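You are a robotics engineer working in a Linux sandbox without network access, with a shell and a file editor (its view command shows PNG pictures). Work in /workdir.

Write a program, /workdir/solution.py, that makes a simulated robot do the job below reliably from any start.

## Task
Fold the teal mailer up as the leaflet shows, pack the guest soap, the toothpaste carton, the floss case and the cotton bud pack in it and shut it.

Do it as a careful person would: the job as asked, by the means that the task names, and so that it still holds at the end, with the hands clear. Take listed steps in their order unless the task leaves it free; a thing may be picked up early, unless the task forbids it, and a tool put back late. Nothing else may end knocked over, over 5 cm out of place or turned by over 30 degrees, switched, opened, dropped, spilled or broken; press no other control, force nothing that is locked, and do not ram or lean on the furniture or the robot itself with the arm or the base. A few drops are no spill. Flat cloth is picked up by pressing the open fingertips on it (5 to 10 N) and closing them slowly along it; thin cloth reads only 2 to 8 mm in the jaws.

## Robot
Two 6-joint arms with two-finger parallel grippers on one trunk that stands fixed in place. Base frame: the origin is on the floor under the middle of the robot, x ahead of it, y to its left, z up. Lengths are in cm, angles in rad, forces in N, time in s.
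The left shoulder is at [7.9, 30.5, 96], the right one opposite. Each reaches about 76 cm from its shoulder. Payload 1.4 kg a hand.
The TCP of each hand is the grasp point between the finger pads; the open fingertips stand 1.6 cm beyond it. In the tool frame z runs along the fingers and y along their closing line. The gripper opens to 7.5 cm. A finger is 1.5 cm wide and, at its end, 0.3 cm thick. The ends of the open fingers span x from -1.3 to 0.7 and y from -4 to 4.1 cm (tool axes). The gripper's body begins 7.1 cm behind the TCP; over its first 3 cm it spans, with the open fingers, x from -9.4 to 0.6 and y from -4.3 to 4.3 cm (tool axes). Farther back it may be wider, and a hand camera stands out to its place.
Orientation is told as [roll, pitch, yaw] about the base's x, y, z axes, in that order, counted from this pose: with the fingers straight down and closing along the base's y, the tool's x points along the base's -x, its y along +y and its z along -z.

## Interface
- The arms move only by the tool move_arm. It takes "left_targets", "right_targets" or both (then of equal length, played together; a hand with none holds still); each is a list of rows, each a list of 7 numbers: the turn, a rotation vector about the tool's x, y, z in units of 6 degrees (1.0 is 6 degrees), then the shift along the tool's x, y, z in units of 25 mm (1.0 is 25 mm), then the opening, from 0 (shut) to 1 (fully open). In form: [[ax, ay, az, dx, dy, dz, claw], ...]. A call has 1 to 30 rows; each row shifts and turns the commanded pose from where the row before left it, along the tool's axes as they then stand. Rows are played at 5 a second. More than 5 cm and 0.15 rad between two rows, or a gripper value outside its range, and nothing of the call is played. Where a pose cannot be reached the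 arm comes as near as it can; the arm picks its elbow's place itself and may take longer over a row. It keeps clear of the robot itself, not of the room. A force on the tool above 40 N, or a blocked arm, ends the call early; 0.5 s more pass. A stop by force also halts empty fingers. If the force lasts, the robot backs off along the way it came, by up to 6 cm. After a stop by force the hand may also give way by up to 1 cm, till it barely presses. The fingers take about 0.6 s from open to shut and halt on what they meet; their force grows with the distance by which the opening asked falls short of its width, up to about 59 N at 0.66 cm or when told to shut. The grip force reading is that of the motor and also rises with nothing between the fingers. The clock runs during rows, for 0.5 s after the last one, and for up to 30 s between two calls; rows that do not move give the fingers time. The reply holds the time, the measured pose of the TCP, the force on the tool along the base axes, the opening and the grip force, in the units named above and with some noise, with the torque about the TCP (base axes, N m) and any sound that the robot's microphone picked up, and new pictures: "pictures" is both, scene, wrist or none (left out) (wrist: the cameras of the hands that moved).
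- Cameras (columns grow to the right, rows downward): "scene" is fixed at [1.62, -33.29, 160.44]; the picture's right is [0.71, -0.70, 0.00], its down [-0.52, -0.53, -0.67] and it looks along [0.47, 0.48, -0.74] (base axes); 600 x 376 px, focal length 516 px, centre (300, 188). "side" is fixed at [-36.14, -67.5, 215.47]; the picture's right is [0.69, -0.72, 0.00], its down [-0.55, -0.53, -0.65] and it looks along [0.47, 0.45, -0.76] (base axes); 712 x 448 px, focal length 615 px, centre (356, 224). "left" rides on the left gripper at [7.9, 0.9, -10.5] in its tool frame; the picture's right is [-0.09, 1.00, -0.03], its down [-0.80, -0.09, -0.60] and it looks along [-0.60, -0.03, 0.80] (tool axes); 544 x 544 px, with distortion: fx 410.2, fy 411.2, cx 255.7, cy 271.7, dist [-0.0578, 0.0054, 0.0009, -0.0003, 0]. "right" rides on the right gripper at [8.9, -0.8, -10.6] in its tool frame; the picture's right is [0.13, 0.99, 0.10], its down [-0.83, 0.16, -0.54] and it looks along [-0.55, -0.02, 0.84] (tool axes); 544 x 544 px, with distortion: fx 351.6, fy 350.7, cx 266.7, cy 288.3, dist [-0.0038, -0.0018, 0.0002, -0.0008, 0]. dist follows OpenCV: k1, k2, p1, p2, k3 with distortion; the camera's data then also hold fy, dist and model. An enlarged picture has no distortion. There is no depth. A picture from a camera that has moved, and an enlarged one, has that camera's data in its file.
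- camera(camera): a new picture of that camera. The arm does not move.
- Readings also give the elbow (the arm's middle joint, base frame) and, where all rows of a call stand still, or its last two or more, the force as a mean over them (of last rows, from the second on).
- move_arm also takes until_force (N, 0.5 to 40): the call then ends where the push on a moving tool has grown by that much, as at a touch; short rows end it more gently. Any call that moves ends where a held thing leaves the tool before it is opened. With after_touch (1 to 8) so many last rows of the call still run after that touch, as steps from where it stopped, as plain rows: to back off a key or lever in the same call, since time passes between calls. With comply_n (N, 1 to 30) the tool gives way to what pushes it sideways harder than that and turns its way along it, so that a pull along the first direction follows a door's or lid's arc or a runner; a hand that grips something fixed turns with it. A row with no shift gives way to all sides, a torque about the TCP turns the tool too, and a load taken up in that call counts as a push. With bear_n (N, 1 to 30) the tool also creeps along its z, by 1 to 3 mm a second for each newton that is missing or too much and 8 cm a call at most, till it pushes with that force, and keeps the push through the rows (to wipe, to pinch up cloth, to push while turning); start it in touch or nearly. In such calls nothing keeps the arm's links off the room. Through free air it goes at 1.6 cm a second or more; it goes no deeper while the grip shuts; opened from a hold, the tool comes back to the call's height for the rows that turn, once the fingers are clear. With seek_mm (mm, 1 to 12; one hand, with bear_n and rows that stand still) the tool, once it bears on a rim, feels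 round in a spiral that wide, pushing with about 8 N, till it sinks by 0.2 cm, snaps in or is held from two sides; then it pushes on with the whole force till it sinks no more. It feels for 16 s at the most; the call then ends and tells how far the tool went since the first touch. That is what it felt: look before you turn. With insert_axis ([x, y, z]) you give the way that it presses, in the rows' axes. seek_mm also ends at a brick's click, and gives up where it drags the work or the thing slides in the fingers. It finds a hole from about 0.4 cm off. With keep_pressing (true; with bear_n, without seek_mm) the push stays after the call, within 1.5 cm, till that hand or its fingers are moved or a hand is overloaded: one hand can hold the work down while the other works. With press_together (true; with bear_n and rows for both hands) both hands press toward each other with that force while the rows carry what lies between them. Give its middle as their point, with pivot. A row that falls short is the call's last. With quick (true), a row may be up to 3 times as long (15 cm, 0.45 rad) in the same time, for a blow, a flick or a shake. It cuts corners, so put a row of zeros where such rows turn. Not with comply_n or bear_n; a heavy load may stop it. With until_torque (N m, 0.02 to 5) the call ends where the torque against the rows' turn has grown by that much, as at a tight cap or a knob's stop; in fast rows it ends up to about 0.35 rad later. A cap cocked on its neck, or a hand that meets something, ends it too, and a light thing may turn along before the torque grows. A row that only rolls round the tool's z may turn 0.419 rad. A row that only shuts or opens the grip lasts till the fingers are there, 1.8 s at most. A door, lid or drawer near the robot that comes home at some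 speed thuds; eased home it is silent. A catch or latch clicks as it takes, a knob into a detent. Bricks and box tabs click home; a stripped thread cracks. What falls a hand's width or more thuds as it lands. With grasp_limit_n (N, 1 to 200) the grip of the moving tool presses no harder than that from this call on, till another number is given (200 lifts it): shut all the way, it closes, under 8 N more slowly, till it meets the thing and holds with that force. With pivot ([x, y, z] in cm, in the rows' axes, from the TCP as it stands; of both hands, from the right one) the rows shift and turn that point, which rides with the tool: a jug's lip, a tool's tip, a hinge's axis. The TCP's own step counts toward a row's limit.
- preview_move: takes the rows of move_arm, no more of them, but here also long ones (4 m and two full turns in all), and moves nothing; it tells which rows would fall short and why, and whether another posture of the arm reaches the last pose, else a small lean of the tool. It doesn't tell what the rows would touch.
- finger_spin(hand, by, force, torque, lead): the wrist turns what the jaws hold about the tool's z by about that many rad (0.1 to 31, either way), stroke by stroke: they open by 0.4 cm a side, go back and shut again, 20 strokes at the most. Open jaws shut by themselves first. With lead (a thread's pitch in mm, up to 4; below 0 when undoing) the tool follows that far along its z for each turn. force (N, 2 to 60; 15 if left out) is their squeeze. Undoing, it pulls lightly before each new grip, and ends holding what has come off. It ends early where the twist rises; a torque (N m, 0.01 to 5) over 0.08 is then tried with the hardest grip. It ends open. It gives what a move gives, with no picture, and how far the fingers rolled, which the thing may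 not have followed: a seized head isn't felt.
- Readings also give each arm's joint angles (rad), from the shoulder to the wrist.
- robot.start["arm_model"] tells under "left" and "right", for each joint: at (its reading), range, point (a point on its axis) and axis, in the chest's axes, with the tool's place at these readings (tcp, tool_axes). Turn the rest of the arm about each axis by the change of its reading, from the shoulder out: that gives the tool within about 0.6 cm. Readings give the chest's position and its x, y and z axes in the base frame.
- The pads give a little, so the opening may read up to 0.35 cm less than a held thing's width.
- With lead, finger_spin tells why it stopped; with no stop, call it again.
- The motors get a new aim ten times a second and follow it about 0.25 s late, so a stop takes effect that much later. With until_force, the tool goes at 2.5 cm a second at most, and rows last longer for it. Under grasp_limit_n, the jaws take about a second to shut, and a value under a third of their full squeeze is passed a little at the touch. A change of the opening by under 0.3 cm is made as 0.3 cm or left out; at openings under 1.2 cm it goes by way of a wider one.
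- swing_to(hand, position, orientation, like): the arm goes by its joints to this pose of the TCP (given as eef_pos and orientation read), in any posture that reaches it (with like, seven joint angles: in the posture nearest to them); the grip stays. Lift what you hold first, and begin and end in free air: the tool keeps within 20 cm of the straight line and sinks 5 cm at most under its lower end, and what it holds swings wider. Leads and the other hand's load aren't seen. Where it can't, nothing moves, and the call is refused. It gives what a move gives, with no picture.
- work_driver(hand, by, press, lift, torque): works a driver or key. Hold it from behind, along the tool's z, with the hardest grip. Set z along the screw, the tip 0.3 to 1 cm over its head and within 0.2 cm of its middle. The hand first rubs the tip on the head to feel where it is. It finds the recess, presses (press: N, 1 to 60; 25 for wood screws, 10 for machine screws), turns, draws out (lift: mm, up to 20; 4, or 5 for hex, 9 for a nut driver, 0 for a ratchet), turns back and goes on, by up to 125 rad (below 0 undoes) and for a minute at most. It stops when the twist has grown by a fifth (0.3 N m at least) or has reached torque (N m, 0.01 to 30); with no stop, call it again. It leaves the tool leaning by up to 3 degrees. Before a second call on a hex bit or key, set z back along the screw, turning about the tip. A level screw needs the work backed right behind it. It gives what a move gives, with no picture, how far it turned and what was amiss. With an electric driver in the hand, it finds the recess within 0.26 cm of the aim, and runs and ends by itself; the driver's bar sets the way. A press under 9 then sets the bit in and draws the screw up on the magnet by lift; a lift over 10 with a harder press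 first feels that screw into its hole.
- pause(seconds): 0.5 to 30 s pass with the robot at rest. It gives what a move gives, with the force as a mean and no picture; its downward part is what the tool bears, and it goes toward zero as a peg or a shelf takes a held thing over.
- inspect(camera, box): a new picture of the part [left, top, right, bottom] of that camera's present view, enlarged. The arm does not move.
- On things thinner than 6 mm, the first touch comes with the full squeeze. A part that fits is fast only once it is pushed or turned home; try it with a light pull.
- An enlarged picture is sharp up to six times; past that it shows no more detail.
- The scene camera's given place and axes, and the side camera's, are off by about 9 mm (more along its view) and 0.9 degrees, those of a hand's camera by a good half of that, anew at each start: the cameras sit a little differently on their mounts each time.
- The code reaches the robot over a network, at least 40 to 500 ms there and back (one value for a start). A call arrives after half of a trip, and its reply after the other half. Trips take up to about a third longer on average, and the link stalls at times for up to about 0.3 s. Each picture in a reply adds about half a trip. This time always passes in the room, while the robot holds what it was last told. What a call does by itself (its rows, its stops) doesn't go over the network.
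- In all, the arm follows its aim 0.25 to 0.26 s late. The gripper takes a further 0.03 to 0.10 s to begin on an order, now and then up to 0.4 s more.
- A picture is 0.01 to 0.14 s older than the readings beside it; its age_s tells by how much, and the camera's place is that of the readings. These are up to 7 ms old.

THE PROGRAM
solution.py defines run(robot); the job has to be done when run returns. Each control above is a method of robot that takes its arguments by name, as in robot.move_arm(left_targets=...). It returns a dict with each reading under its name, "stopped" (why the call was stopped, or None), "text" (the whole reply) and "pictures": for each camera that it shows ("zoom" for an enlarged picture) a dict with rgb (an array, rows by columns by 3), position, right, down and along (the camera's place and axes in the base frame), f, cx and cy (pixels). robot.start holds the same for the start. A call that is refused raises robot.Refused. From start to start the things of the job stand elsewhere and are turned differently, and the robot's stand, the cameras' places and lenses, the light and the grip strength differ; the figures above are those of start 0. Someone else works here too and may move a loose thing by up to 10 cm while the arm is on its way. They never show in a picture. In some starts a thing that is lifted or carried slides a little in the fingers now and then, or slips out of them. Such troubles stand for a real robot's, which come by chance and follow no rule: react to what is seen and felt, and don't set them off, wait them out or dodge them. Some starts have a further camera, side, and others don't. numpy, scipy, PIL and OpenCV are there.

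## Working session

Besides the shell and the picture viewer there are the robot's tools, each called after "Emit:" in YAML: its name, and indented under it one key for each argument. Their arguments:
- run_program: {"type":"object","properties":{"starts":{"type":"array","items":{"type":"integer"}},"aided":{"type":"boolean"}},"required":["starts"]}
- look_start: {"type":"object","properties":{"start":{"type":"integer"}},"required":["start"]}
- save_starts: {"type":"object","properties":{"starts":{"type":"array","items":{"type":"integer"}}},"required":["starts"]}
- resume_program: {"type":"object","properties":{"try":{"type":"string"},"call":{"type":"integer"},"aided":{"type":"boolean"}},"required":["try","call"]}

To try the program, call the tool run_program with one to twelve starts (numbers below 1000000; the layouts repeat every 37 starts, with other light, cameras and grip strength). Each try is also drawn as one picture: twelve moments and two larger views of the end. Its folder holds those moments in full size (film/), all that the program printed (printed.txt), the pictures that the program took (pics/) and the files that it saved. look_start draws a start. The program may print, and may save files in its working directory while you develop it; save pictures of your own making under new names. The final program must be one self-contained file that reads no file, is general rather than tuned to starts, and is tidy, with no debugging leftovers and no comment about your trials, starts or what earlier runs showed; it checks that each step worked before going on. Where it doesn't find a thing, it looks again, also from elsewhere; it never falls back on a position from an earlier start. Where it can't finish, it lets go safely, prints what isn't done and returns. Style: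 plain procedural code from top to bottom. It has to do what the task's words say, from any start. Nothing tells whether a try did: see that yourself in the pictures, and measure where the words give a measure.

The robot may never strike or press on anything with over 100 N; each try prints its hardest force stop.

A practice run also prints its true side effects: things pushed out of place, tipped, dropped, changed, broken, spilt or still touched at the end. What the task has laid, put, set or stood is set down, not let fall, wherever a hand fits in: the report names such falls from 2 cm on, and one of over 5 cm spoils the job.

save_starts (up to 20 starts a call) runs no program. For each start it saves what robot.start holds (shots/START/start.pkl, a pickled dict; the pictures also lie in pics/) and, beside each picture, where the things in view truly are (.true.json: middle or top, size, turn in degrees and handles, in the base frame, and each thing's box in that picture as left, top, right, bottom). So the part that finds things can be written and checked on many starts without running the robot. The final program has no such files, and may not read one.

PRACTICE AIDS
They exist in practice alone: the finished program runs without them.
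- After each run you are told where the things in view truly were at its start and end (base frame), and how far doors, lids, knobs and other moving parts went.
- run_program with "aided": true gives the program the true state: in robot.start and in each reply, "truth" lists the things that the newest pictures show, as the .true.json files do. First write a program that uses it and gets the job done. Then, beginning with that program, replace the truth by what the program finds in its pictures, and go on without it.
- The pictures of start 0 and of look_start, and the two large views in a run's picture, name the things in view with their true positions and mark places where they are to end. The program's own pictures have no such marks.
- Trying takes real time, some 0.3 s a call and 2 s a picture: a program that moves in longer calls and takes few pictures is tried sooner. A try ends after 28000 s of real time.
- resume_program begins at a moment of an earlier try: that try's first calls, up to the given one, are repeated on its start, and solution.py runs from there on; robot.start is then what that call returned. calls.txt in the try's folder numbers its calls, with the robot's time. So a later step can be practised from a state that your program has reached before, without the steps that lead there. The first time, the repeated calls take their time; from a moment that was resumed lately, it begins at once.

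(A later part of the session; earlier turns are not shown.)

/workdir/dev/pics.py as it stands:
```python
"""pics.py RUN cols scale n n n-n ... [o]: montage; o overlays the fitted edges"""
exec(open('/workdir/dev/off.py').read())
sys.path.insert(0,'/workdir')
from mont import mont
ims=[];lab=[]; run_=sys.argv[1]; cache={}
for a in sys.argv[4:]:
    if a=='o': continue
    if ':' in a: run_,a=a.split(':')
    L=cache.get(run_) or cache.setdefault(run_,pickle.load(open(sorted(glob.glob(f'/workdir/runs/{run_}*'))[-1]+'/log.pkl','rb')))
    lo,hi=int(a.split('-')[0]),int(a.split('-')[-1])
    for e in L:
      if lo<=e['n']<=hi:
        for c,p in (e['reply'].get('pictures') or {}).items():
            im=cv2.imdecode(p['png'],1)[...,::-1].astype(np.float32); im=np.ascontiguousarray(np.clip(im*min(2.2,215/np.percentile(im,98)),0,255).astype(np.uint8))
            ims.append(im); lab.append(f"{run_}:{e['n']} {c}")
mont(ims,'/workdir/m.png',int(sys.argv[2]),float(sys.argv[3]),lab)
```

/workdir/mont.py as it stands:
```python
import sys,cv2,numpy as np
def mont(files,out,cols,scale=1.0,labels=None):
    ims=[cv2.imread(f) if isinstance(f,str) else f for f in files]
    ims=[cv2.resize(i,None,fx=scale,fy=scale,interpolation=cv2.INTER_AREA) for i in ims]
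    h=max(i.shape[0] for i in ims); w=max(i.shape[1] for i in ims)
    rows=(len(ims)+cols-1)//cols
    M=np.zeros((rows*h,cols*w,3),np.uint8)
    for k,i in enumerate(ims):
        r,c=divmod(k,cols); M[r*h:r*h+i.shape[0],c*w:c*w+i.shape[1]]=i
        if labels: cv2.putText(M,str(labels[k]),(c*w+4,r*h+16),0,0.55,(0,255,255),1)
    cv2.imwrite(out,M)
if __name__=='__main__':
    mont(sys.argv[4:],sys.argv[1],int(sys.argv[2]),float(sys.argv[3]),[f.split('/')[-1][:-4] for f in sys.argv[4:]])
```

Emit:
run_program:
  starts: [0,1,3,4,5,6,8,9,10,11,14,16]
  aided: true

```text
start 0: the program ran to its end; ended at 1638 s after 765 calls; force stops 1, the hardest at 40 N; side effects: none; picture: runs/076_start0/film.png
truly, at the start (base frame, cm): teal mailer middle [40.7, 19.9, 73.9], turned -97.0 degrees; guest soap middle [54.3, 47.6, 74.7], turned -84.0 degrees; teal mailer inside top [41.1, 19.8, 74.0], turned -97.0 degrees; toothpaste carton middle [69.0, 0.3, 74.7], turned -58.0 degrees; floss case middle [41.3, 50.4, 74.6], turned -47.0 degrees; cotton bud pack middle [51.7, -20.3, 74.6], turned 56.0 degrees; teal mailer left front ear middle [33.4, 33.4, 73.9], turned to -0.0 degrees (shut 90.0, open 0.0); teal mailer left wall top middle [42.6, 36.5, 73.9], turned to 0.0 degrees (shut 90.0, open 0.0); teal mailer left outer wall middle [42.3, 33.2, 73.9], turned to -0.0 degrees (shut 90.0, open 0.0); teal mailer left inner wall middle [43.0, 39.9, 73.9], turned to 0.0 degrees (shut 90.0, open 0.0); teal mailer front wall middle [31.8, 20.9, 73.9], turned to 0.0 degrees (shut 90.0, open 0.0); teal mailer left back ear middle [50.9, 31.4, 73.9], turned to 0.0 degrees (shut 90.0, open 0.0); teal mailer back wall middle [49.6, 18.8, 73.9], turned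 to -0.0 degrees (shut 90.0, open 0.0); teal mailer right front ear middle [30.5, 8.4, 73.9], turned to -0.0 degrees (shut 90.0, open 0.0); teal mailer left lid wing middle [59.7, 29.2, 73.9], turned to 0.0 degrees (shut 90.0, open 0.0); teal mailer right outer wall middle [39.1, 6.6, 73.9], turned to -0.0 degrees (shut 90.0, open 0.0)
truly, at the end (base frame, cm): teal mailer middle [41.7, 0.0, 73.9], turned -90.0 degrees; guest soap middle [44.4, 4.1, 75.0], turned 91.0 degrees; teal mailer inside top [42.1, 0.0, 74.0], turned -90.0 degrees; toothpaste carton middle [39.7, 2.9, 75.0], turned -87.0 degrees; floss case middle [38.7, -5.7, 74.9], turned -178.0 degrees; cotton bud pack middle [44.8, -3.7, 74.9], turned 87.0 degrees
truly, parts that move: teal mailer left front ear turns from 90 (shut) to 0 (open) degrees: -0 at the start, -27.5 to 171.9 on the way, 89.6 at the end; teal mailer left wall top turns from 90 (shut) to 0 (open) degrees: 0 at the start, -0.3 to 99 on the way, 90.6 at the end; teal mailer left outer wall turns from 90 (shut) to 0 (open) degrees: -0 at the start, -0 to 90.4 on the way, 89.5 at the end; teal mailer left inner wall turns from 90 (shut) to 0 (open) degrees: 0 at the start, 0 to 107.2 on the way, 88.7 at the end; teal mailer front wall turns from 90 (shut) to 0 (open) degrees: 0 at the start, 0 to 146.2 on the way, 89.4 at the end; teal mailer left back ear turns from 90 (shut) to 0 (open) degrees: 0 at the start, -32.9 to 172 on the way, 89.5 at the end; teal mailer back wall turns from 90 (shut) to 0 (open) degrees: -0 at the start, -0 to 148 on the way, 91 at the end; teal mailer right front ear turns from 90 (shut) to 0 (open) degrees: -0 at the start, -27.5 to 172 on the way, 89.5 at the end
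The mailer is folded, packed and shut.
calls 765 pics 203 real 2089 retries ['lock the right side']

start 1: the program ran to its end; ended at 1582 s after 769 calls; force stops 0; side effects: none; picture: runs/076_start1/film.png
truly, at the start (base frame, cm): teal mailer middle [41.0, 2.6, 73.8], turned 106.0 degrees; guest soap middle [32.4, 30.6, 74.7], turned -125.0 degrees; teal mailer inside top [40.6, 2.5, 74.0], turned 106.0 degrees; toothpaste carton middle [33.4, -33.6, 74.7], turned -135.0 degrees; floss case middle [56.9, -26.4, 74.5], turned 49.0 degrees; cotton bud pack middle [34.5, 47.4, 74.6], turned 163.0 degrees; teal mailer left lid wing middle [26.9, -13.2, 73.8], turned to 0.0 degrees (shut 90.0, open 0.0); teal mailer left back ear middle [35.9, -11.9, 73.8], turned to 0.0 degrees (shut 90.0, open 0.0); teal mailer lid middle [23.9, -2.1, 73.8], turned to -0.0 degrees (shut 90.0, open 0.0); teal mailer back wall middle [32.3, 0.2, 73.8], turned to -0.0 degrees (shut 90.0, open 0.0); teal mailer left outer wall middle [44.6, -10.3, 73.8], turned to -0.0 degrees (shut 90.0, open 0.0); teal mailer left wall top middle [45.5, -13.5, 73.8], turned to 0.0 degrees (shut 90.0, open 0.0); teal mailer left inner wall middle [46.4, -16.7, 73.8], turned to 0.0 degrees (shut 90.0, open 0.0); teal mailer right back ear middle [29.1, 12.4, 73.8], turned to 0.0 degrees (shut 90.0, open 0.0); teal mailer tuck flap middle [15.8, -4.4, 73.8], turned to -0.0 degrees (shut 90.0, open 0.0); teal mailer right outer wall middle [37.4, 15.6, 73.8], turned to -0.0 degrees (shut 90.0, open 0.0)
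truly, at the end (base frame, cm): teal mailer middle [41.2, 0.0, 73.8], turned -89.0 degrees; guest soap middle [43.5, 4.6, 75.0], turned 92.0 degrees; toothpaste carton middle [39.0, 2.9, 75.0], turned -91.0 degrees; floss case middle [39.0, -4.9, 74.8], turned -85.0 degrees; cotton bud pack middle [44.7, -3.8, 74.9], turned 91.0 degrees
truly, parts that move: teal mailer left lid wing turns from 90 (shut) to 0 (open) degrees: 0 at the start, 0 to 172 on the way, 93.5 at the end; teal mailer left back ear turns from 90 (shut) to 0 (open) degrees: 0 at the start, -11.6 to 171.9 on the way, 89.7 at the end; teal mailer lid turns from 90 (shut) to 0 (open) degrees: -0 at the start, -37.6 to 91.2 on the way, 91.1 at the end; teal mailer back wall turns from 90 (shut) to 0 (open) degrees: -0 at the start, -0 to 145.2 on the way, 91.1 at the end; teal mailer left outer wall turns from 90 (shut) to 0 (open) degrees: -0 at the start, -0 to 90.5 on the way, 89.6 at the end; teal mailer left wall top turns from 90 (shut) to 0 (open) degrees: 0 at the start, 0 to 94.8 on the way, 93.6 at the end; teal mailer left inner wall turns from 90 (shut) to 0 (open) degrees: 0 at the start, 0 to 110.8 on the way, 85.7 at the end; teal mailer right back ear turns from 90 (shut) to 0 (open) degrees: 0 at the start, -24.6 to 172 on the way, 89.5 at the end
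The mailer is folded, packed and shut.
calls 769 pics 206 real 1995 retries ['pack the floss case']

start 3: the program ran to its end; ended at 344 s after 183 calls; force stops 0; side effects: none; picture: runs/076_start3/film.png
truly, at the start (base frame, cm): teal mailer middle [39.7, -1.1, 73.2], turned -119.0 degrees; guest soap middle [22.7, 35.7, 74.0], turned 25.0 degrees; teal mailer inside top [40.0, -1.3, 73.3], turned -119.0 degrees; toothpaste carton middle [40.9, -28.2, 74.0], turned 98.0 degrees; floss case middle [23.9, -25.5, 73.9], turned 95.0 degrees; cotton bud pack middle [46.6, 29.8, 73.9], turned -55.0 degrees; teal mailer right outer wall middle [33.2, -12.8, 73.2], turned to -0.0 degrees (shut 90.0, open 0.0); teal mailer right front ear middle [25.8, -7.9, 73.2], turned to -0.0 degrees (shut 90.0, open 0.0); teal mailer right wall top middle [31.5, -15.8, 73.2], turned to 0.0 degrees (shut 90.0, open 0.0); teal mailer right inner wall middle [29.9, -18.7, 73.2], turned to 0.0 degrees (shut 90.0, open 0.0); teal mailer right back ear middle [41.3, -16.4, 73.2], turned to 0.0 degrees (shut 90.0, open 0.0); teal mailer front wall middle [31.9, 3.2, 73.2], turned to 0.0 degrees (shut 90.0, open 0.0); teal mailer back wall middle [47.5, -5.5, 73.2], turned to -0.0 degrees (shut 90.0, open 0.0); teal mailer left front ear middle [38.1, 14.2, 73.2], turned to -0.0 degrees (shut 90.0, open 0.0); teal mailer right lid wing middle [49.7, -19.8, 73.2], turned to 0.0 degrees (shut 90.0, open 0.0); teal mailer lid middle [55.2, -9.7, 73.2], turned to -0.0 degrees (shut 90.0, open 0.0)
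truly, at the end (base frame, cm): teal mailer middle [39.7, -1.1, 73.2], turned -119.0 degrees; guest soap middle [38.7, 40.7, 74.0], turned 0.0 degrees; teal mailer inside top [40.0, -1.3, 73.3], turned -119.0 degrees; toothpaste carton middle [40.6, -40.5, 74.0], turned 180.0 degrees; floss case middle [23.9, -25.5, 73.9], turned 95.0 degrees; cotton bud pack middle [52.3, 40.4, 73.9], turned 0.0 degrees; teal mailer right inner wall middle [29.9, -18.7, 73.2], turned to 0.0 degrees (shut 90.0, open 0.0); teal mailer right wall top middle [31.5, -15.8, 73.2], turned to 0.0 degrees (shut 90.0, open 0.0)
truly, parts that move: teal mailer right outer wall turns from 90 (shut) to 0 (open) degrees: -0 at the start, -0 to -0 on the way, -0 at the end; teal mailer right front ear turns from 90 (shut) to 0 (open) degrees: -0 at the start, -0 to -0 on the way, -0 at the end; teal mailer right wall top turns from 90 (shut) to 0 (open) degrees: 0 at the start, 0 to 0 on the way, 0 at the end; teal mailer right inner wall turns from 90 (shut) to 0 (open) degrees: 0 at the start, 0 to 0 on the way, 0 at the end; teal mailer right back ear turns from 90 (shut) to 0 (open) degrees: 0 at the start, 0 to 0 on the way, 0 at the end; teal mailer front wall turns from 90 (shut) to 0 (open) degrees: 0 at the start, 0 to 0 on the way, 0 at the end; teal mailer back wall turns from 90 (shut) to 0 (open) degrees: -0 at the start, -0 to -0 on the way, -0 at the end; teal mailer left front ear turns from 90 (shut) to 0 (open) degrees: -0 at the start, -0 to -0 on the way, -0 at the end
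Not finished: could not set the floss case aside: the floss case is out of reach. The steps after that are not done either.
calls 183 pics 49 real 278 retries ['set the floss case aside', 'set the floss case aside', 'set the floss case aside', 'set the floss case aside', 'set the floss case aside', 'set the floss case aside', 'set the floss case aside', 'set the floss case aside']

start 4: the program ran to its end; ended at 1524 s after 743 calls; force stops 0; side effects: none; picture: runs/076_start4/film.png
truly, at the start (base frame, cm): teal mailer middle [42.2, 13.3, 75.0], turned -91.0 degrees; guest soap middle [52.5, 41.4, 75.9], turned -129.0 degrees; teal mailer inside top [42.6, 13.3, 75.2], turned -91.0 degrees; toothpaste carton middle [29.4, 35.4, 75.9], turned 96.0 degrees; floss case middle [65.0, -5.2, 75.7], turned -96.0 degrees; cotton bud pack middle [51.6, -16.7, 75.8], turned 21.0 degrees; teal mailer left front ear middle [33.5, 26.0, 75.0], turned to -0.0 degrees (shut 90.0, open 0.0); teal mailer front wall middle [33.3, 13.4, 75.0], turned to 0.0 degrees (shut 90.0, open 0.0); teal mailer left outer wall middle [42.4, 26.7, 75.0], turned to -0.0 degrees (shut 90.0, open 0.0); teal mailer left wall top middle [42.4, 30.0, 75.0], turned to 0.0 degrees (shut 90.0, open 0.0); teal mailer left inner wall middle [42.4, 33.4, 75.0], turned to 0.0 degrees (shut 90.0, open 0.0); teal mailer left back ear middle [51.2, 25.8, 75.0], turned to 0.0 degrees (shut 90.0, open 0.0); teal mailer back wall middle [51.2, 13.2, 75.0], turned to -0.0 degrees (shut 90.0, open 0.0); teal mailer right front ear middle [33.3, 0.7, 75.0], turned to -0.0 degrees (shut 90.0, open 0.0); teal mailer right outer wall middle [42.1, -0.1, 75.0], turned to -0.0 degrees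 (shut 90.0, open 0.0); teal mailer left lid wing middle [60.2, 24.5, 75.0], turned to 0.0 degrees (shut 90.0, open 0.0)
truly, at the end (base frame, cm): teal mailer middle [40.4, -0.7, 75.0], turned -90.0 degrees; guest soap middle [43.2, 3.4, 76.2], turned 90.0 degrees; teal mailer inside top [40.8, -0.7, 75.2], turned -90.0 degrees; toothpaste carton middle [38.4, 2.3, 76.2], turned -87.0 degrees; floss case middle [39.0, -5.6, 76.0], turned 0.0 degrees; cotton bud pack middle [40.5, 2.7, 78.1], turned 90.0 degrees
truly, parts that move: teal mailer left front ear turns from 90 (shut) to 0 (open) degrees: -0 at the start, -27.9 to 171.9 on the way, 89.6 at the end; teal mailer front wall turns from 90 (shut) to 0 (open) degrees: 0 at the start, 0 to 146.7 on the way, 89.3 at the end; teal mailer left outer wall turns from 90 (shut) to 0 (open) degrees: -0 at the start, -0 to 90.4 on the way, 89.6 at the end; teal mailer left wall top turns from 90 (shut) to 0 (open) degrees: 0 at the start, 0 to 98.6 on the way, 93.6 at the end; teal mailer left inner wall turns from 90 (shut) to 0 (open) degrees: 0 at the start, 0 to 110.9 on the way, 85.7 at the end; teal mailer left back ear turns from 90 (shut) to 0 (open) degrees: 0 at the start, -27.9 to 172 on the way, 89.6 at the end; teal mailer back wall turns from 90 (shut) to 0 (open) degrees: -0 at the start, -0 to 147 on the way, 91.1 at the end; teal mailer right front ear turns from 90 (shut) to 0 (open) degrees: -0 at the start, -27.9 to 172 on the way, 89.5 at the end
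The mailer is folded, packed and shut.
calls 743 pics 199 real 1986 retries ['pack the cotton bud pack']

start 5: the program ran to its end; ended at 172 s after 93 calls; force stops 0; side effects: none; picture: runs/076_start5/film.png
truly, at the start (base frame, cm): teal mailer middle [47.9, 13.7, 73.8], turned -173.0 degrees; guest soap middle [43.8, 33.0, 74.6], turned -107.0 degrees; teal mailer inside top [48.0, 13.3, 73.9], turned -173.0 degrees; toothpaste carton middle [36.7, 49.1, 74.6], turned -56.0 degrees; floss case middle [31.4, -7.9, 74.5], turned 111.0 degrees; cotton bud pack middle [65.1, -17.0, 74.5], turned 30.0 degrees; teal mailer right front ear middle [34.3, 20.9, 73.8], turned to -0.0 degrees (shut 90.0, open 0.0); teal mailer right outer wall middle [34.6, 12.0, 73.8], turned to -0.0 degrees (shut 90.0, open 0.0); teal mailer right wall top middle [31.3, 11.6, 73.8], turned to -0.0 degrees (shut 90.0, open 0.0); teal mailer right inner wall middle [28.0, 11.2, 73.8], turned to 0.0 degrees (shut 90.0, open 0.0); teal mailer front wall middle [46.8, 22.6, 73.8], turned to 0.0 degrees (shut 90.0, open 0.0); teal mailer right back ear middle [36.5, 3.4, 73.8], turned to 0.0 degrees (shut 90.0, open 0.0); teal mailer right lid wing middle [38.8, -5.4, 73.8], turned to 0.0 degrees (shut 90.0, open 0.0); teal mailer back wall middle [49.1, 4.8, 73.8], turned to -0.0 degrees (shut 90.0, open 0.0); teal mailer lid middle [50.2, -3.9, 73.8], turned to -0.0 degrees (shut 90.0, open 0.0); teal mailer left front ear middle [59.3, 24.0, 73.8], turned to -0.0 degrees (shut 90.0, open 0.0)
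truly, at the end (base frame, cm): teal mailer middle [47.9, 13.7, 73.8], turned -173.0 degrees; guest soap middle [43.8, 33.0, 74.6], turned -107.0 degrees; teal mailer inside top [48.0, 13.3, 73.9], turned -173.0 degrees; toothpaste carton middle [36.7, 49.1, 74.6], turned -56.0 degrees; floss case middle [31.4, -7.9, 74.5], turned 111.0 degrees; cotton bud pack middle [65.1, -17.0, 74.5], turned 30.0 degrees; teal mailer right front ear middle [34.3, 20.9, 73.8], turned to -0.0 degrees (shut 90.0, open 0.0)
truly, parts that move: teal mailer right front ear turns from 90 (shut) to 0 (open) degrees: -0 at the start, -0 to -0 on the way, -0 at the end; teal mailer right outer wall turns from 90 (shut) to 0 (open) degrees: -0 at the start, -0 to -0 on the way, -0 at the end; teal mailer right wall top turns from 90 (shut) to 0 (open) degrees: -0 at the start, -0 to -0 on the way, -0 at the end; teal mailer right inner wall turns from 90 (shut) to 0 (open) degrees: 0 at the start, 0 to 0 on the way, 0 at the end; teal mailer front wall turns from 90 (shut) to 0 (open) degrees: 0 at the start, 0 to 0 on the way, 0 at the end; teal mailer right back ear turns from 90 (shut) to 0 (open) degrees: 0 at the start, 0 to 0 on the way, 0 at the end; teal mailer right lid wing turns from 90 (shut) to 0 (open) degrees: 0 at the start, 0 to 0 on the way, 0 at the end; teal mailer back wall turns from 90 (shut) to 0 (open) degrees: -0 at the start, -0 to -0 on the way, -0 at the end
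Not finished: the toothpaste carton is not to be seen. The steps after that are not done either.
calls 93 pics 40 real 140 retries []

start 6: the program ran to its end; ended at 243 s after 152 calls; force stops 0; side effects: none; picture: runs/076_start6/film.png
truly, at the start (base frame, cm): teal mailer middle [44.5, 4.7, 73.3], turned -155.0 degrees; guest soap middle [64.9, -36.7, 74.2], turned 57.0 degrees; teal mailer inside top [44.7, 4.3, 73.5], turned -155.0 degrees; toothpaste carton middle [60.5, 33.5, 74.2], turned -46.0 degrees; floss case middle [32.0, 24.9, 74.0], turned -123.0 degrees; cotton bud pack middle [34.7, -20.1, 74.1], turned 63.0 degrees; teal mailer front wall middle [40.8, 12.8, 73.3], turned to 0.0 degrees (shut 90.0, open 0.0); teal mailer right front ear middle [29.4, 7.4, 73.3], turned to -0.0 degrees (shut 90.0, open 0.0); teal mailer right back ear middle [36.8, -8.6, 73.3], turned to 0.0 degrees (shut 90.0, open 0.0); teal mailer right inner wall middle [26.3, -3.8, 73.3], turned to -0.0 degrees (shut 90.0, open 0.0); teal mailer right wall top middle [29.3, -2.4, 73.3], turned to -0.0 degrees (shut 90.0, open 0.0); teal mailer right lid wing middle [41.6, -16.3, 73.3], turned to 0.0 degrees (shut 90.0, open 0.0); teal mailer right outer wall middle [32.4, -0.9, 73.3], turned to -0.0 degrees (shut 90.0, open 0.0); teal mailer left front ear middle [52.3, 18.0, 73.3], turned to -0.0 degrees (shut 90.0, open 0.0); teal mailer back wall middle [48.3, -3.4, 73.3], turned to -0.0 degrees (shut 90.0, open 0.0); teal mailer left outer wall middle [56.7, 10.4, 73.3], turned to -0.0 degrees (shut 90.0, open 0.0)
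truly, at the end (base frame, cm): teal mailer middle [44.5, 4.7, 73.3], turned -155.0 degrees; guest soap middle [64.9, -36.7, 74.2], turned 57.0 degrees; teal mailer inside top [44.7, 4.3, 73.5], turned -155.0 degrees; toothpaste carton middle [60.5, 33.5, 74.2], turned -46.0 degrees; floss case middle [34.1, 18.9, 74.0], turned -125.0 degrees; cotton bud pack middle [34.7, -20.1, 74.1], turned 63.0 degrees
truly, parts that move: teal mailer front wall turns from 90 (shut) to 0 (open) degrees: 0 at the start, 0 to 0 on the way, 0 at the end; teal mailer right front ear turns from 90 (shut) to 0 (open) degrees: -0 at the start, -0 to -0 on the way, -0 at the end; teal mailer right back ear turns from 90 (shut) to 0 (open) degrees: 0 at the start, 0 to 0 on the way, 0 at the end; teal mailer right inner wall turns from 90 (shut) to 0 (open) degrees: -0 at the start, -0 to -0 on the way, -0 at the end; teal mailer right wall top turns from 90 (shut) to 0 (open) degrees: -0 at the start, -0 to -0 on the way, -0 at the end; teal mailer right lid wing turns from 90 (shut) to 0 (open) degrees: 0 at the start, 0 to 0 on the way, 0 at the end; teal mailer right outer wall turns from 90 (shut) to 0 (open) degrees: -0 at the start, -0 to -0 on the way, -0 at the end; teal mailer left front ear turns from 90 (shut) to 0 (open) degrees: -0 at the start, -0 to -0 on the way, -0 at the end
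Not finished: could not set the floss case aside: the floss case is out of reach. The steps after that are not done either.
calls 152 pics 48 real 194 retries ['set the floss case aside', 'set the floss case aside', 'set the floss case aside', 'set the floss case aside', 'set the floss case aside', 'set the floss case aside', 'set the floss case aside', 'set the floss case aside']

start 8: the program ran to its end; ended at 2201 s after 1230 calls; force stops 0; side effects: none; picture: runs/076_start8/film.png
truly, at the start (base frame, cm): teal mailer middle [49.4, 14.0, 74.4], turned 142.0 degrees; guest soap middle [40.9, -20.2, 75.3], turned -59.0 degrees; teal mailer inside top [49.2, 13.7, 74.6], turned 142.0 degrees; toothpaste carton middle [36.3, 43.4, 75.3], turned -149.0 degrees; floss case middle [45.3, 42.0, 75.1], turned -38.0 degrees; cotton bud pack middle [48.6, -14.8, 75.2], turned -143.0 degrees; teal mailer right inner wall middle [33.7, 26.5, 74.4], turned to 0.0 degrees (shut 90.0, open 0.0); teal mailer right wall top middle [36.3, 24.4, 74.4], turned to 0.0 degrees (shut 90.0, open 0.0); teal mailer right front ear middle [45.0, 28.7, 74.4], turned to -0.0 degrees (shut 90.0, open 0.0); teal mailer right outer wall middle [38.9, 22.3, 74.4], turned to -0.0 degrees (shut 90.0, open 0.0); teal mailer tuck flap middle [33.2, -6.5, 74.4], turned to -0.0 degrees (shut 90.0, open 0.0); teal mailer right lid wing middle [29.4, 7.1, 74.4], turned to 0.0 degrees (shut 90.0, open 0.0); teal mailer lid middle [38.4, 0.1, 74.4], turned to -0.0 degrees (shut 90.0, open 0.0); teal mailer right back ear middle [34.1, 14.9, 74.4], turned to 0.0 degrees (shut 90.0, open 0.0); teal mailer back wall middle [43.9, 7.0, 74.4], turned to -0.0 degrees (shut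 90.0, open 0.0); teal mailer front wall middle [55.0, 21.0, 74.4], turned to 0.0 degrees (shut 90.0, open 0.0)
truly, at the end (base frame, cm): teal mailer middle [43.4, 0.5, 74.4], turned -87.0 degrees; guest soap middle [46.1, 4.9, 75.6], turned 94.0 degrees; teal mailer inside top [43.8, 0.6, 74.6], turned -87.0 degrees; toothpaste carton middle [41.5, 3.5, 75.6], turned 93.0 degrees; floss case middle [45.3, 42.0, 75.1], turned -38.0 degrees; cotton bud pack middle [57.0, -40.4, 75.2], turned 180.0 degrees
truly, parts that move: teal mailer right inner wall turns from 90 (shut) to 0 (open) degrees: 0 at the start, 0 to 109.9 on the way, 85.7 at the end; teal mailer right wall top turns from 90 (shut) to 0 (open) degrees: 0 at the start, 0 to 99 on the way, 93.6 at the end; teal mailer right front ear turns from 90 (shut) to 0 (open) degrees: -0 at the start, -16.6 to 172 on the way, 89.5 at the end; teal mailer right outer wall turns from 90 (shut) to 0 (open) degrees: -0 at the start, -0 to 90.5 on the way, 89.6 at the end; teal mailer tuck flap turns from 90 (shut) to 0 (open) degrees: -0 at the start, -0 to 135.2 on the way, 78.8 at the end; teal mailer right lid wing turns from 90 (shut) to 0 (open) degrees: 0 at the start, 0 to 0.1 on the way, 0.1 at the end; teal mailer lid turns from 90 (shut) to 0 (open) degrees: -0 at the start, -43.2 to 10.1 on the way, -23.7 at the end; teal mailer right back ear turns from 90 (shut) to 0 (open) degrees: 0 at the start, -34 to 172 on the way, 89.5 at the end
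Not finished: could not pack the floss case: it does not come right. The steps after that are not done either.
calls 1230 pics 455 real 2256 retries ['pack the guest soap', 'pack the floss case', 'pack the floss case', 'pack the floss case', 'pack the floss case', 'pack the floss case', 'pack the floss case', 'pack the floss case', 'pack the floss case', 'pack the floss case', 'pack the floss case', 'pack the floss case']

start 9: the program ran to its end; ended at 319 s after 138 calls; force stops 0; side effects: none; picture: runs/076_start9/film.png
truly, at the start (base frame, cm): teal mailer middle [53.1, 9.4, 73.9], turned 48.0 degrees; guest soap middle [69.4, -10.3, 74.7], turned -122.0 degrees; teal mailer inside top [52.8, 9.7, 74.0], turned 48.0 degrees; toothpaste carton middle [67.1, 38.7, 74.7], turned 122.0 degrees; floss case middle [52.6, 40.7, 74.6], turned -77.0 degrees; cotton bud pack middle [39.8, -18.3, 74.6], turned -139.0 degrees; teal mailer left inner wall middle [39.8, -5.6, 73.9], turned to 0.0 degrees (shut 90.0, open 0.0); teal mailer left wall top middle [42.0, -3.1, 73.9], turned to 0.0 degrees (shut 90.0, open 0.0); teal mailer left back ear middle [38.1, 5.8, 73.9], turned to 0.0 degrees (shut 90.0, open 0.0); teal mailer left outer wall middle [44.2, -0.6, 73.9], turned to -0.0 degrees (shut 90.0, open 0.0); teal mailer left lid wing middle [32.2, 12.7, 73.9], turned to 0.0 degrees (shut 90.0, open 0.0); teal mailer left front ear middle [51.3, -5.9, 73.9], turned to -0.0 degrees (shut 90.0, open 0.0); teal mailer back wall middle [46.4, 15.4, 73.9], turned to -0.0 degrees (shut 90.0, open 0.0); teal mailer lid middle [39.8, 21.2, 73.9], turned to -0.0 degrees (shut 90.0, open 0.0); teal mailer tuck flap middle [33.5, 26.8,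 73.9], turned to -0.0 degrees (shut 90.0, open 0.0); teal mailer front wall middle [59.8, 3.5, 73.9], turned to 0.0 degrees (shut 90.0, open 0.0)
truly, at the end (base frame, cm): teal mailer middle [53.1, 9.4, 73.9], turned 48.0 degrees; guest soap middle [69.4, -10.3, 74.7], turned -122.0 degrees; teal mailer inside top [52.8, 9.7, 74.0], turned 48.0 degrees; toothpaste carton middle [67.9, 38.7, 74.7], turned 119.0 degrees; floss case middle [52.6, 40.7, 74.6], turned -77.0 degrees; cotton bud pack middle [40.9, -40.8, 74.6], turned -180.0 degrees; teal mailer tuck flap middle [33.5, 26.8, 73.9], turned to -0.0 degrees (shut 90.0, open 0.0); teal mailer lid middle [39.8, 21.2, 73.9], turned to -0.0 degrees (shut 90.0, open 0.0)
truly, parts that move: teal mailer left inner wall turns from 90 (shut) to 0 (open) degrees: 0 at the start, 0 to 0 on the way, 0 at the end; teal mailer left wall top turns from 90 (shut) to 0 (open) degrees: 0 at the start, 0 to 0 on the way, 0 at the end; teal mailer left back ear turns from 90 (shut) to 0 (open) degrees: 0 at the start, 0 to 0 on the way, 0 at the end; teal mailer left outer wall turns from 90 (shut) to 0 (open) degrees: -0 at the start, -0 to -0 on the way, -0 at the end; teal mailer left lid wing turns from 90 (shut) to 0 (open) degrees: 0 at the start, 0 to 0 on the way, 0 at the end; teal mailer left front ear turns from 90 (shut) to 0 (open) degrees: -0 at the start, -0 to -0 on the way, -0 at the end; teal mailer back wall turns from 90 (shut) to 0 (open) degrees: -0 at the start, -0 to -0 on the way, -0 at the end; teal mailer lid turns from 90 (shut) to 0 (open) degrees: -0 at the start, -0 to -0 on the way, -0 at the end
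Not finished: could not set the toothpaste carton aside: it does not come right. The steps after that are not done either.
calls 138 pics 38 real 249 retries ['set the cotton bud pack aside', 'set the toothpaste carton aside', 'set the toothpaste carton aside', 'set the toothpaste carton aside', 'set the toothpaste carton aside', 'set the toothpaste carton aside', 'set the toothpaste carton aside', 'set the toothpaste carton aside', 'set the toothpaste carton aside']

start 10: the program ran to its end; ended at 1689 s after 736 calls; force stops 4, the hardest at 43 N; side effects: none; picture: runs/076_start10/film.png
truly, at the start (base frame, cm): teal mailer middle [46.2, 5.8, 75.0], turned -115.0 degrees; guest soap middle [65.4, 37.4, 75.8], turned 102.0 degrees; teal mailer inside top [46.6, 5.6, 75.1], turned -115.0 degrees; toothpaste carton middle [57.7, -21.8, 75.8], turned 95.0 degrees; floss case middle [70.6, -29.8, 75.7], turned 63.0 degrees; cotton bud pack middle [48.1, 37.0, 75.7], turned -121.0 degrees; teal mailer right inner wall middle [37.6, -12.4, 75.0], turned to 0.0 degrees (shut 90.0, open 0.0); teal mailer left front ear middle [43.6, 20.9, 75.0], turned to -0.0 degrees (shut 90.0, open 0.0); teal mailer right wall top middle [39.1, -9.4, 75.0], turned to 0.0 degrees (shut 90.0, open 0.0)
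truly, at the end (base frame, cm): teal mailer middle [41.0, 3.3, 75.0], turned -98.0 degrees; guest soap middle [56.0, 40.5, 75.8], turned 179.0 degrees; teal mailer inside top [41.4, 3.2, 75.1], turned -98.0 degrees; toothpaste carton middle [41.3, -41.2, 75.8], turned 179.0 degrees; floss case middle [54.7, -41.2, 75.7], turned 91.0 degrees; cotton bud pack middle [41.9, 40.3, 75.7], turned -180.0 degrees
truly, parts that move: teal mailer right inner wall turns from 90 (shut) to 0 (open) degrees: 0 at the start, 0 to 110.3 on the way, 59.6 at the end; teal mailer left front ear turns from 90 (shut) to 0 (open) degrees: -0 at the start, -44.8 to 165 on the way, 89.5 at the end; teal mailer right wall top turns from 90 (shut) to 0 (open) degrees: 0 at the start, -0.2 to 98.5 on the way, 51.7 at the end; teal mailer front wall turns from 90 (shut) to 0 (open) degrees: 0 at the start, 0 to 150.9 on the way, 91 at the end; teal mailer right front ear turns from 90 (shut) to 0 (open) degrees: -0 at the start, -44.8 to 170.8 on the way, 91.8 at the end; teal mailer left outer wall turns from 90 (shut) to 0 (open) degrees: -0 at the start, -0 to 90.5 on the way, 89.6 at the end; teal mailer right outer wall turns from 90 (shut) to 0 (open) degrees: -0 at the start, -0.1 to 90.4 on the way, 62.7 at the end; teal mailer left wall top turns from 90 (shut) to 0 (open) degrees: 0 at the start, 0 to 95.7 on the way, 89.8 at the end
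Not finished: could not lock the right side: a move was cut short: stopped in row 8 (right hand): the force on the tool passed its limit at 41 N (the readings are from after the stop); the commanded pose is now the measured one. The steps after that are not done either.
calls 736 pics 190 real 1948 retries ['set the toothpaste carton aside', 'set the toothpaste carton aside', 'set the toothpaste carton aside', 'set the toothpaste carton aside', 'set the toothpaste carton aside', 'set the toothpaste carton aside', 'set the toothpaste carton aside', 'set the guest soap aside', 'lock the right side', 'lock the right side', 'lock the right side']

start 11: the program ran to its end; ended at 1476 s after 741 calls; force stops 0; side effects: none; picture: runs/076_start11/film.png
truly, at the start (base frame, cm): teal mailer middle [40.8, 15.2, 74.6], turned -96.0 degrees; guest soap middle [52.3, -12.4, 75.4], turned 160.0 degrees; teal mailer inside top [41.2, 15.1, 74.7], turned -96.0 degrees; toothpaste carton middle [52.0, 52.0, 75.4], turned 142.0 degrees; floss case middle [30.3, -14.5, 75.3], turned 41.0 degrees; cotton bud pack middle [31.4, 42.5, 75.3], turned -15.0 degrees; teal mailer right front ear middle [30.6, 3.6, 74.6], turned to -0.0 degrees (shut 90.0, open 0.0); teal mailer left inner wall middle [43.0, 35.2, 74.6], turned to -0.0 degrees (shut 90.0, open 0.0); teal mailer left front ear middle [33.4, 28.7, 74.6], turned to -0.0 degrees (shut 90.0, open 0.0); teal mailer left wall top middle [42.7, 31.9, 74.6], turned to -0.0 degrees (shut 90.0, open 0.0); teal mailer right outer wall middle [39.3, 1.9, 74.6], turned to -0.0 degrees (shut 90.0, open 0.0); teal mailer left outer wall middle [42.3, 28.5, 74.6], turned to -0.0 degrees (shut 90.0,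 open 0.0); teal mailer right wall top middle [38.9, -1.5, 74.6], turned to 0.0 degrees (shut 90.0, open 0.0); teal mailer right inner wall middle [38.5, -4.8, 74.6], turned to 0.0 degrees (shut 90.0, open 0.0); teal mailer front wall middle [31.9, 16.2, 74.6], turned to 0.0 degrees (shut 90.0, open 0.0); teal mailer left back ear middle [50.9, 26.7, 74.6], turned to 0.0 degrees (shut 90.0, open 0.0)
truly, at the end (base frame, cm): teal mailer middle [40.1, -0.9, 74.6], turned -90.0 degrees; guest soap middle [42.9, 3.0, 75.7], turned -91.0 degrees; teal mailer inside top [40.5, -0.9, 74.7], turned -90.0 degrees; toothpaste carton middle [38.2, 2.0, 75.7], turned 91.0 degrees; floss case middle [37.6, -6.4, 75.6], turned 96.0 degrees; cotton bud pack middle [43.1, -4.6, 75.6], turned -89.0 degrees
truly, parts that move: teal mailer right front ear turns from 90 (shut) to 0 (open) degrees: -0 at the start, -27.9 to 172 on the way, 89.5 at the end; teal mailer left inner wall turns from 90 (shut) to 0 (open) degrees: -0 at the start, -0 to 110.3 on the way, 89.5 at the end; teal mailer left front ear turns from 90 (shut) to 0 (open) degrees: -0 at the start, -27.9 to 171.4 on the way, 89.5 at the end; teal mailer left wall top turns from 90 (shut) to 0 (open) degrees: -0 at the start, -1.4 to 98.1 on the way, 89.9 at the end; teal mailer right outer wall turns from 90 (shut) to 0 (open) degrees: -0 at the start, -0 to 90.4 on the way, 89.5 at the end; teal mailer left outer wall turns from 90 (shut) to 0 (open) degrees: -0 at the start, -0 to 90.4 on the way, 89.6 at the end; teal mailer right wall top turns from 90 (shut) to 0 (open) degrees: 0 at the start, 0 to 99 on the way, 89.8 at the end; teal mailer right inner wall turns from 90 (shut) to 0 (open) degrees: 0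 at the start, 0 to 106.9 on the way, 89.5 at the end
The mailer is folded, packed and shut.
calls 741 pics 198 real 2047 retries ['fold the right wing']

start 14: the program ran to its end; ended at 1646 s after 748 calls; force stops 0; side effects: none; picture: runs/076_start14/film.png
truly, at the start (base frame, cm): teal mailer middle [45.2, -3.1, 74.3], turned -47.0 degrees; guest soap middle [48.7, -27.3, 75.2], turned -113.0 degrees; teal mailer inside top [45.5, -2.8, 74.5], turned -47.0 degrees; toothpaste carton middle [44.5, 27.5, 75.2], turned 108.0 degrees; floss case middle [33.1, -27.2, 75.0], turned 40.0 degrees; cotton bud pack middle [38.7, 23.2, 75.1], turned -78.0 degrees; teal mailer front wall middle [38.6, -9.2, 74.3], turned to 0.0 degrees (shut 90.0, open 0.0); teal mailer left front ear middle [30.2, 0.2, 74.3], turned to -0.0 degrees (shut 90.0, open 0.0); teal mailer right front ear middle [47.3, -18.4, 74.3], turned to -0.0 degrees (shut 90.0, open 0.0); teal mailer left outer wall middle [36.2, 6.7, 74.3], turned to -0.0 degrees (shut 90.0, open 0.0); teal mailer right outer wall middle [54.3, -13.0, 74.3], turned to -0.0 degrees (shut 90.0, open 0.0); teal mailer left wall top middle [33.9, 9.2, 74.3], turned to 0.0 degrees (shut 90.0, open 0.0); teal mailer right wall top middle [56.6, -15.5, 74.3], turned to 0.0 degrees (shut 90.0, open 0.0); teal mailer left inner wall middle [31.6, 11.7, 74.3], turned to 0.0 degrees (shut 90.0, open 0.0); teal mailer right inner wall middle [58.8, -17.9, 74.3], turned to 0.0 degrees (shut 90.0, open 0.0); teal mailer back wall middle [51.8, 2.9, 74.3], turned to -0.0 degrees (shut 90.0, open 0.0)
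truly, at the end (base frame, cm): teal mailer middle [41.0, 0.2, 74.3], turned -90.0 degrees; guest soap middle [43.3, 4.2, 75.5], turned -90.0 degrees; teal mailer inside top [41.4, 0.2, 74.5], turned -90.0 degrees; toothpaste carton middle [38.8, 3.0, 75.5], turned 91.0 degrees; floss case middle [39.6, -4.7, 75.3], turned 90.0 degrees; cotton bud pack middle [40.2, 3.9, 77.4], turned -90.0 degrees
truly, parts that move: teal mailer front wall turns from 90 (shut) to 0 (open) degrees: 0 at the start, 0 to 148.1 on the way, 89.3 at the end; teal mailer left front ear turns from 90 (shut) to 0 (open) degrees: -0 at the start, -33.1 to 171.9 on the way, 89.7 at the end; teal mailer right front ear turns from 90 (shut) to 0 (open) degrees: -0 at the start, -33.1 to 171.9 on the way, 89.5 at the end; teal mailer left outer wall turns from 90 (shut) to 0 (open) degrees: -0 at the start, -0 to 90.4 on the way, 89.6 at the end; teal mailer right outer wall turns from 90 (shut) to 0 (open) degrees: -0 at the start, -0 to 90.4 on the way, 89.5 at the end; teal mailer left wall top turns from 90 (shut) to 0 (open) degrees: 0 at the start, -0.2 to 98.2 on the way, 92.9 at the end; teal mailer right wall top turns from 90 (shut) to 0 (open) degrees: 0 at the start, -0.3 to 99.1 on the way, 90.3 at the end; teal mailer left inner wall turns from 90 (shut) to 0 (open) degrees: 0 at the start, 0 to 111 on the way, 86.4 at the end
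The mailer is folded, packed and shut.
calls 748 pics 198 real 2212 retries ['set the cotton bud pack aside', 'set the cotton bud pack aside', 'crease the flap']

start 16: the program ran to its end; ended at 1590 s after 733 calls; force stops 0; side effects: none; picture: runs/076_start16/film.png
truly, at the start (base frame, cm): teal mailer middle [40.8, 7.9, 73.8], turned -107.0 degrees; guest soap middle [71.6, -8.0, 74.7], turned -172.0 degrees; teal mailer inside top [41.2, 7.8, 74.0], turned -107.0 degrees; toothpaste carton middle [55.9, 34.5, 74.7], turned 126.0 degrees; floss case middle [45.6, 50.3, 74.5], turned -66.0 degrees; cotton bud pack middle [36.1, -19.7, 74.6], turned -71.0 degrees; teal mailer right front ear middle [28.8, -1.7, 73.8], turned to -0.0 degrees (shut 90.0, open 0.0); teal mailer left front ear middle [36.0, 22.5, 73.8], turned to -0.0 degrees (shut 90.0, open 0.0); teal mailer right wall top middle [36.0, -8.2, 73.8], turned to 0.0 degrees (shut 90.0, open 0.0); teal mailer right outer wall middle [37.0, -5.0, 73.8], turned to -0.0 degrees (shut 90.0, open 0.0); teal mailer right inner wall middle [35.1, -11.4, 73.8], turned to 0.0 degrees (shut 90.0, open 0.0); teal mailer left inner wall middle [46.6, 27.2, 73.8], turned to 0.0 degrees (shut 90.0, open 0.0); teal mailer left wall top middle [45.6, 24.0, 73.8], turned to 0.0 degrees (shut 90.0, open 0.0); teal mailer left outer wall middle [44.6, 20.7, 73.8], turned to -0.0 degrees (shut 90.0, open 0.0); teal mailer front wall middle [32.3, 10.4, 73.8], turned to 0.0 degrees (shut 90.0, open 0.0); teal mailer right back ear middle [45.7, -6.7, 73.8], turned to 0.0 degrees (shut 90.0, open 0.0)
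truly, at the end (base frame, cm): teal mailer middle [41.8, -0.1, 73.8], turned -90.0 degrees; guest soap middle [44.6, 4.0, 75.0], turned -88.0 degrees; teal mailer inside top [42.2, -0.1, 74.0], turned -90.0 degrees; toothpaste carton middle [40.0, 2.5, 75.0], turned 91.0 degrees; floss case middle [40.4, -6.1, 74.8], turned -178.0 degrees; cotton bud pack middle [41.4, 2.5, 76.9], turned -90.0 degrees
truly, parts that move: teal mailer right front ear turns from 90 (shut) to 0 (open) degrees: -0 at the start, -25.3 to 172 on the way, 89.5 at the end; teal mailer left front ear turns from 90 (shut) to 0 (open) degrees: -0 at the start, -25.3 to 171.9 on the way, 89.5 at the end; teal mailer right wall top turns from 90 (shut) to 0 (open) degrees: 0 at the start, 0 to 99.1 on the way, 92.3 at the end; teal mailer right outer wall turns from 90 (shut) to 0 (open) degrees: -0 at the start, -0 to 90.5 on the way, 89.6 at the end; teal mailer right inner wall turns from 90 (shut) to 0 (open) degrees: 0 at the start, 0 to 110.8 on the way, 87 at the end; teal mailer left inner wall turns from 90 (shut) to 0 (open) degrees: 0 at the start, 0 to 109 on the way, 85.7 at the end; teal mailer left wall top turns from 90 (shut) to 0 (open) degrees: 0 at the start, -0.5 to 99.1 on the way, 93.6 at the end; teal mailer left outer wall turns from 90 (shut) to 0 (open) degrees: -0 at the start, -0 to 90.4 on the way, 89.6 at the end
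The mailer is folded, packed and shut.
calls 733 pics 193 real 2036 retries ['pack the guest soap']
```

```bash
cd /workdir; for s in 3 6 9; do echo "--- $s"; head -14 runs/076_start$s/log.txt | cut -c1-200; done; echo --- 8; grep -A7 "pack the floss case#1:" runs/076_start8/log.txt | cut -c1-170; echo --- 10; sed -n 2,12p runs/076_start10/log.txt | cut -c1-170
```

```text
--- 3
   survey[39] [41.28 -1.31 73.23] -118.9 -119.0 gauge [ 1.58 -0.21  0.03] views [6, 6] ['scene', 'side']
   found[53] soap 24.1,35.8,30 err -0.2,0.3,5 | bud 48.3,30.1,-56 err 0.1,0.5,-1 | carton 42.5,-28.8,-81 err -0.0,-0.4,1 | case 76.8,-21.1,-81 err 51.3,4.7,4
== set the guest soap aside#1: call 53 t=126.4
   sight[55] True soap 24.3,36.1,25 err -0.0,0.7,-0
   sight[63] True soap 40.3,41.0,0 err -0.0,0.5,0
== set the toothpaste carton aside#1: call 63 t=145.5
   sight[66] True carton 42.5,-28.9,-82 err 0.1,-0.5,0
   sight[75] True carton 42.3,-41.1,0 err 0.1,-0.4,-0
== set the cotton bud pack aside#1: call 75 t=173.0
   sight[78] True bud 48.5,29.8,-55 err 0.3,0.3,0
   sight[86] True bud 54.1,40.9,0 err 0.2,0.7,0
== set the floss case aside#1: call 86 t=198.9
   sight[95] False case 81.8,-20.4,-79 err 56.4,5.3,6
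== set the floss case aside#2: call 95 t=229.2
--- 6
   survey[41] [44.45  4.9  73.46] -154.8 -155.0 gauge [-0.05  0.2   0.16] views [6, 6] ['scene', 'side']
   found[55] soap 65.2,-36.6,56 err 0.4,-0.1,-1 | bud 34.5,-19.9,66 err -0.1,-0.0,3 | carton 60.9,34.1,-46 err 0.4,0.4,0 | case 31.7,24.9,-30 err -0.2,-0.2,3
== set the floss case aside#1: call 55 t=124.9
   sight[57] False case 34.0,18.9,-34 err -0.1,-0.2,1
== set the floss case aside#2: call 57 t=129.9
   found[74] case 79.8,-18.5,-83 err 45.7,-37.6,42
   sight[74] False case 79.8,-18.5,-83 err 45.7,-37.6,42
== set the floss case aside#3: call 74 t=159.1
  FAILED 74 Failed('the floss case is out of reach') ['set_aside:1650', 'drag:1614']
   look[83-84] sisc q0.54 at 44.4,5.0,-155 moved -0.0,-0.1,0 err -0.0,0.1,0 
== set the floss case aside#4: call 84 t=169.8
  FAILED 84 Failed('the floss case is out of reach') ['set_aside:1650', 'drag:1614']
   look[93-94] sisc q0.55 at 44.4,5.0,-155 moved 0.0,0.0,0 err -0.0,0.1,0 
== set the floss case aside#5: call 94 t=180.8
--- 9
   survey[40] [54.32  9.52 73.86] 48.6 48.0 gauge [ 1.22  0.12 -0.04] views [6, 6] ['scene', 'side']
   found[54] soap 70.7,-10.4,54 err 0.1,-0.3,-4 | bud 40.9,-18.5,43 err -0.1,-0.3,2 | carton 68.5,38.7,-58 err 0.2,-0.1,0 | case 53.8,40.8,-80 err -0.0,0.0,-3
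== set the cotton bud pack aside#1: call 54 t=127.5
   sight[56] False bud 41.2,-26.6,41 err 0.1,-0.1,-1
== set the cotton bud pack aside#2: call 56 t=133.6
   sight[58] True bud 41.2,-26.8,43 err 0.1,-0.2,1
   sight[66] True bud 42.2,-41.0,1 err 0.1,-0.3,1
== set the toothpaste carton aside#1: call 66 t=151.9
   sight[74] False carton 69.1,39.1,-58 err 0.2,-0.0,2
== set the toothpaste carton aside#2: call 74 t=174.9
   sight[81] False carton 69.4,39.2,-60 err 0.2,0.0,0
== set the toothpaste carton aside#3: call 81 t=191.6
   sight[88] False carton 69.8,39.3,-56 err 0.3,0.1,3
== set the toothpaste carton aside#4: call 88 t=207.5
--- 8
== pack the floss case#1: call 610 t=1186.6
   look[611-614] lescsi q0.55 at 42.6,0.5,-87 moved -0.0,0.0,-0 err 0.2,0.0,-0 
   found[661] case 44.4,42.0,-38 err 0.0,-0.0,0
   sight[661] False case 44.4,42.0,-38 err 0.0,-0.0,0
== pack the floss case#2: call 661 t=1266.1
   look[662-665] lesisc q0.55 at 42.5,0.4,-87 moved 0.0,-0.1,-0 err 0.1,-0.0,-0 
   found[712] case 44.4,42.0,-38 err 0.0,-0.0,0
   sight[712] False case 44.4,42.0,-38 err 0.0,-0.0,0
--- 10
   found[56] soap 66.0,38.3,-78 err 0.1,0.5,0 | bud 48.6,38.0,59 err -0.0,0.6,-0 | carton 58.6,-21.4,96 err 0.4,-0.0,1 | case 71.2,-29.5,-21 err 0.1,-0.1,6
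== set the cotton bud pack aside#1: call 56 t=134.9
   sight[58] True bud 48.2,38.1,59 err -0.4,0.7,-0
   sight[66] True bud 42.3,41.2,0 err -0.1,0.5,0
== set the toothpaste carton aside#1: call 66 t=156.7
   found[85] carton 58.5,-21.3,96 err 0.3,0.1,1
   sight[85] False carton 58.5,-21.3,96 err 0.3,0.1,1
== set the toothpaste carton aside#2: call 85 t=201.1
   found[103] carton 58.5,-21.4,96 err 0.3,0.0,1
   sight[103] False carton 58.5,-21.4,96 err 0.3,0.0,1
== set the toothpaste carton aside#3: call 103 t=241.2
```

```bash
cd /workdir && python3 dev/pics.py 076_start6 4 0.6 57 59 076_start8:616-617 076_start10:68-69 076_start5:40-48 076_start3:40-41 49-53 && python3 -c "
from PIL import Image; print(Image.open('/workdir/m.png').size)"
```

```text
(1708, 1304)
```

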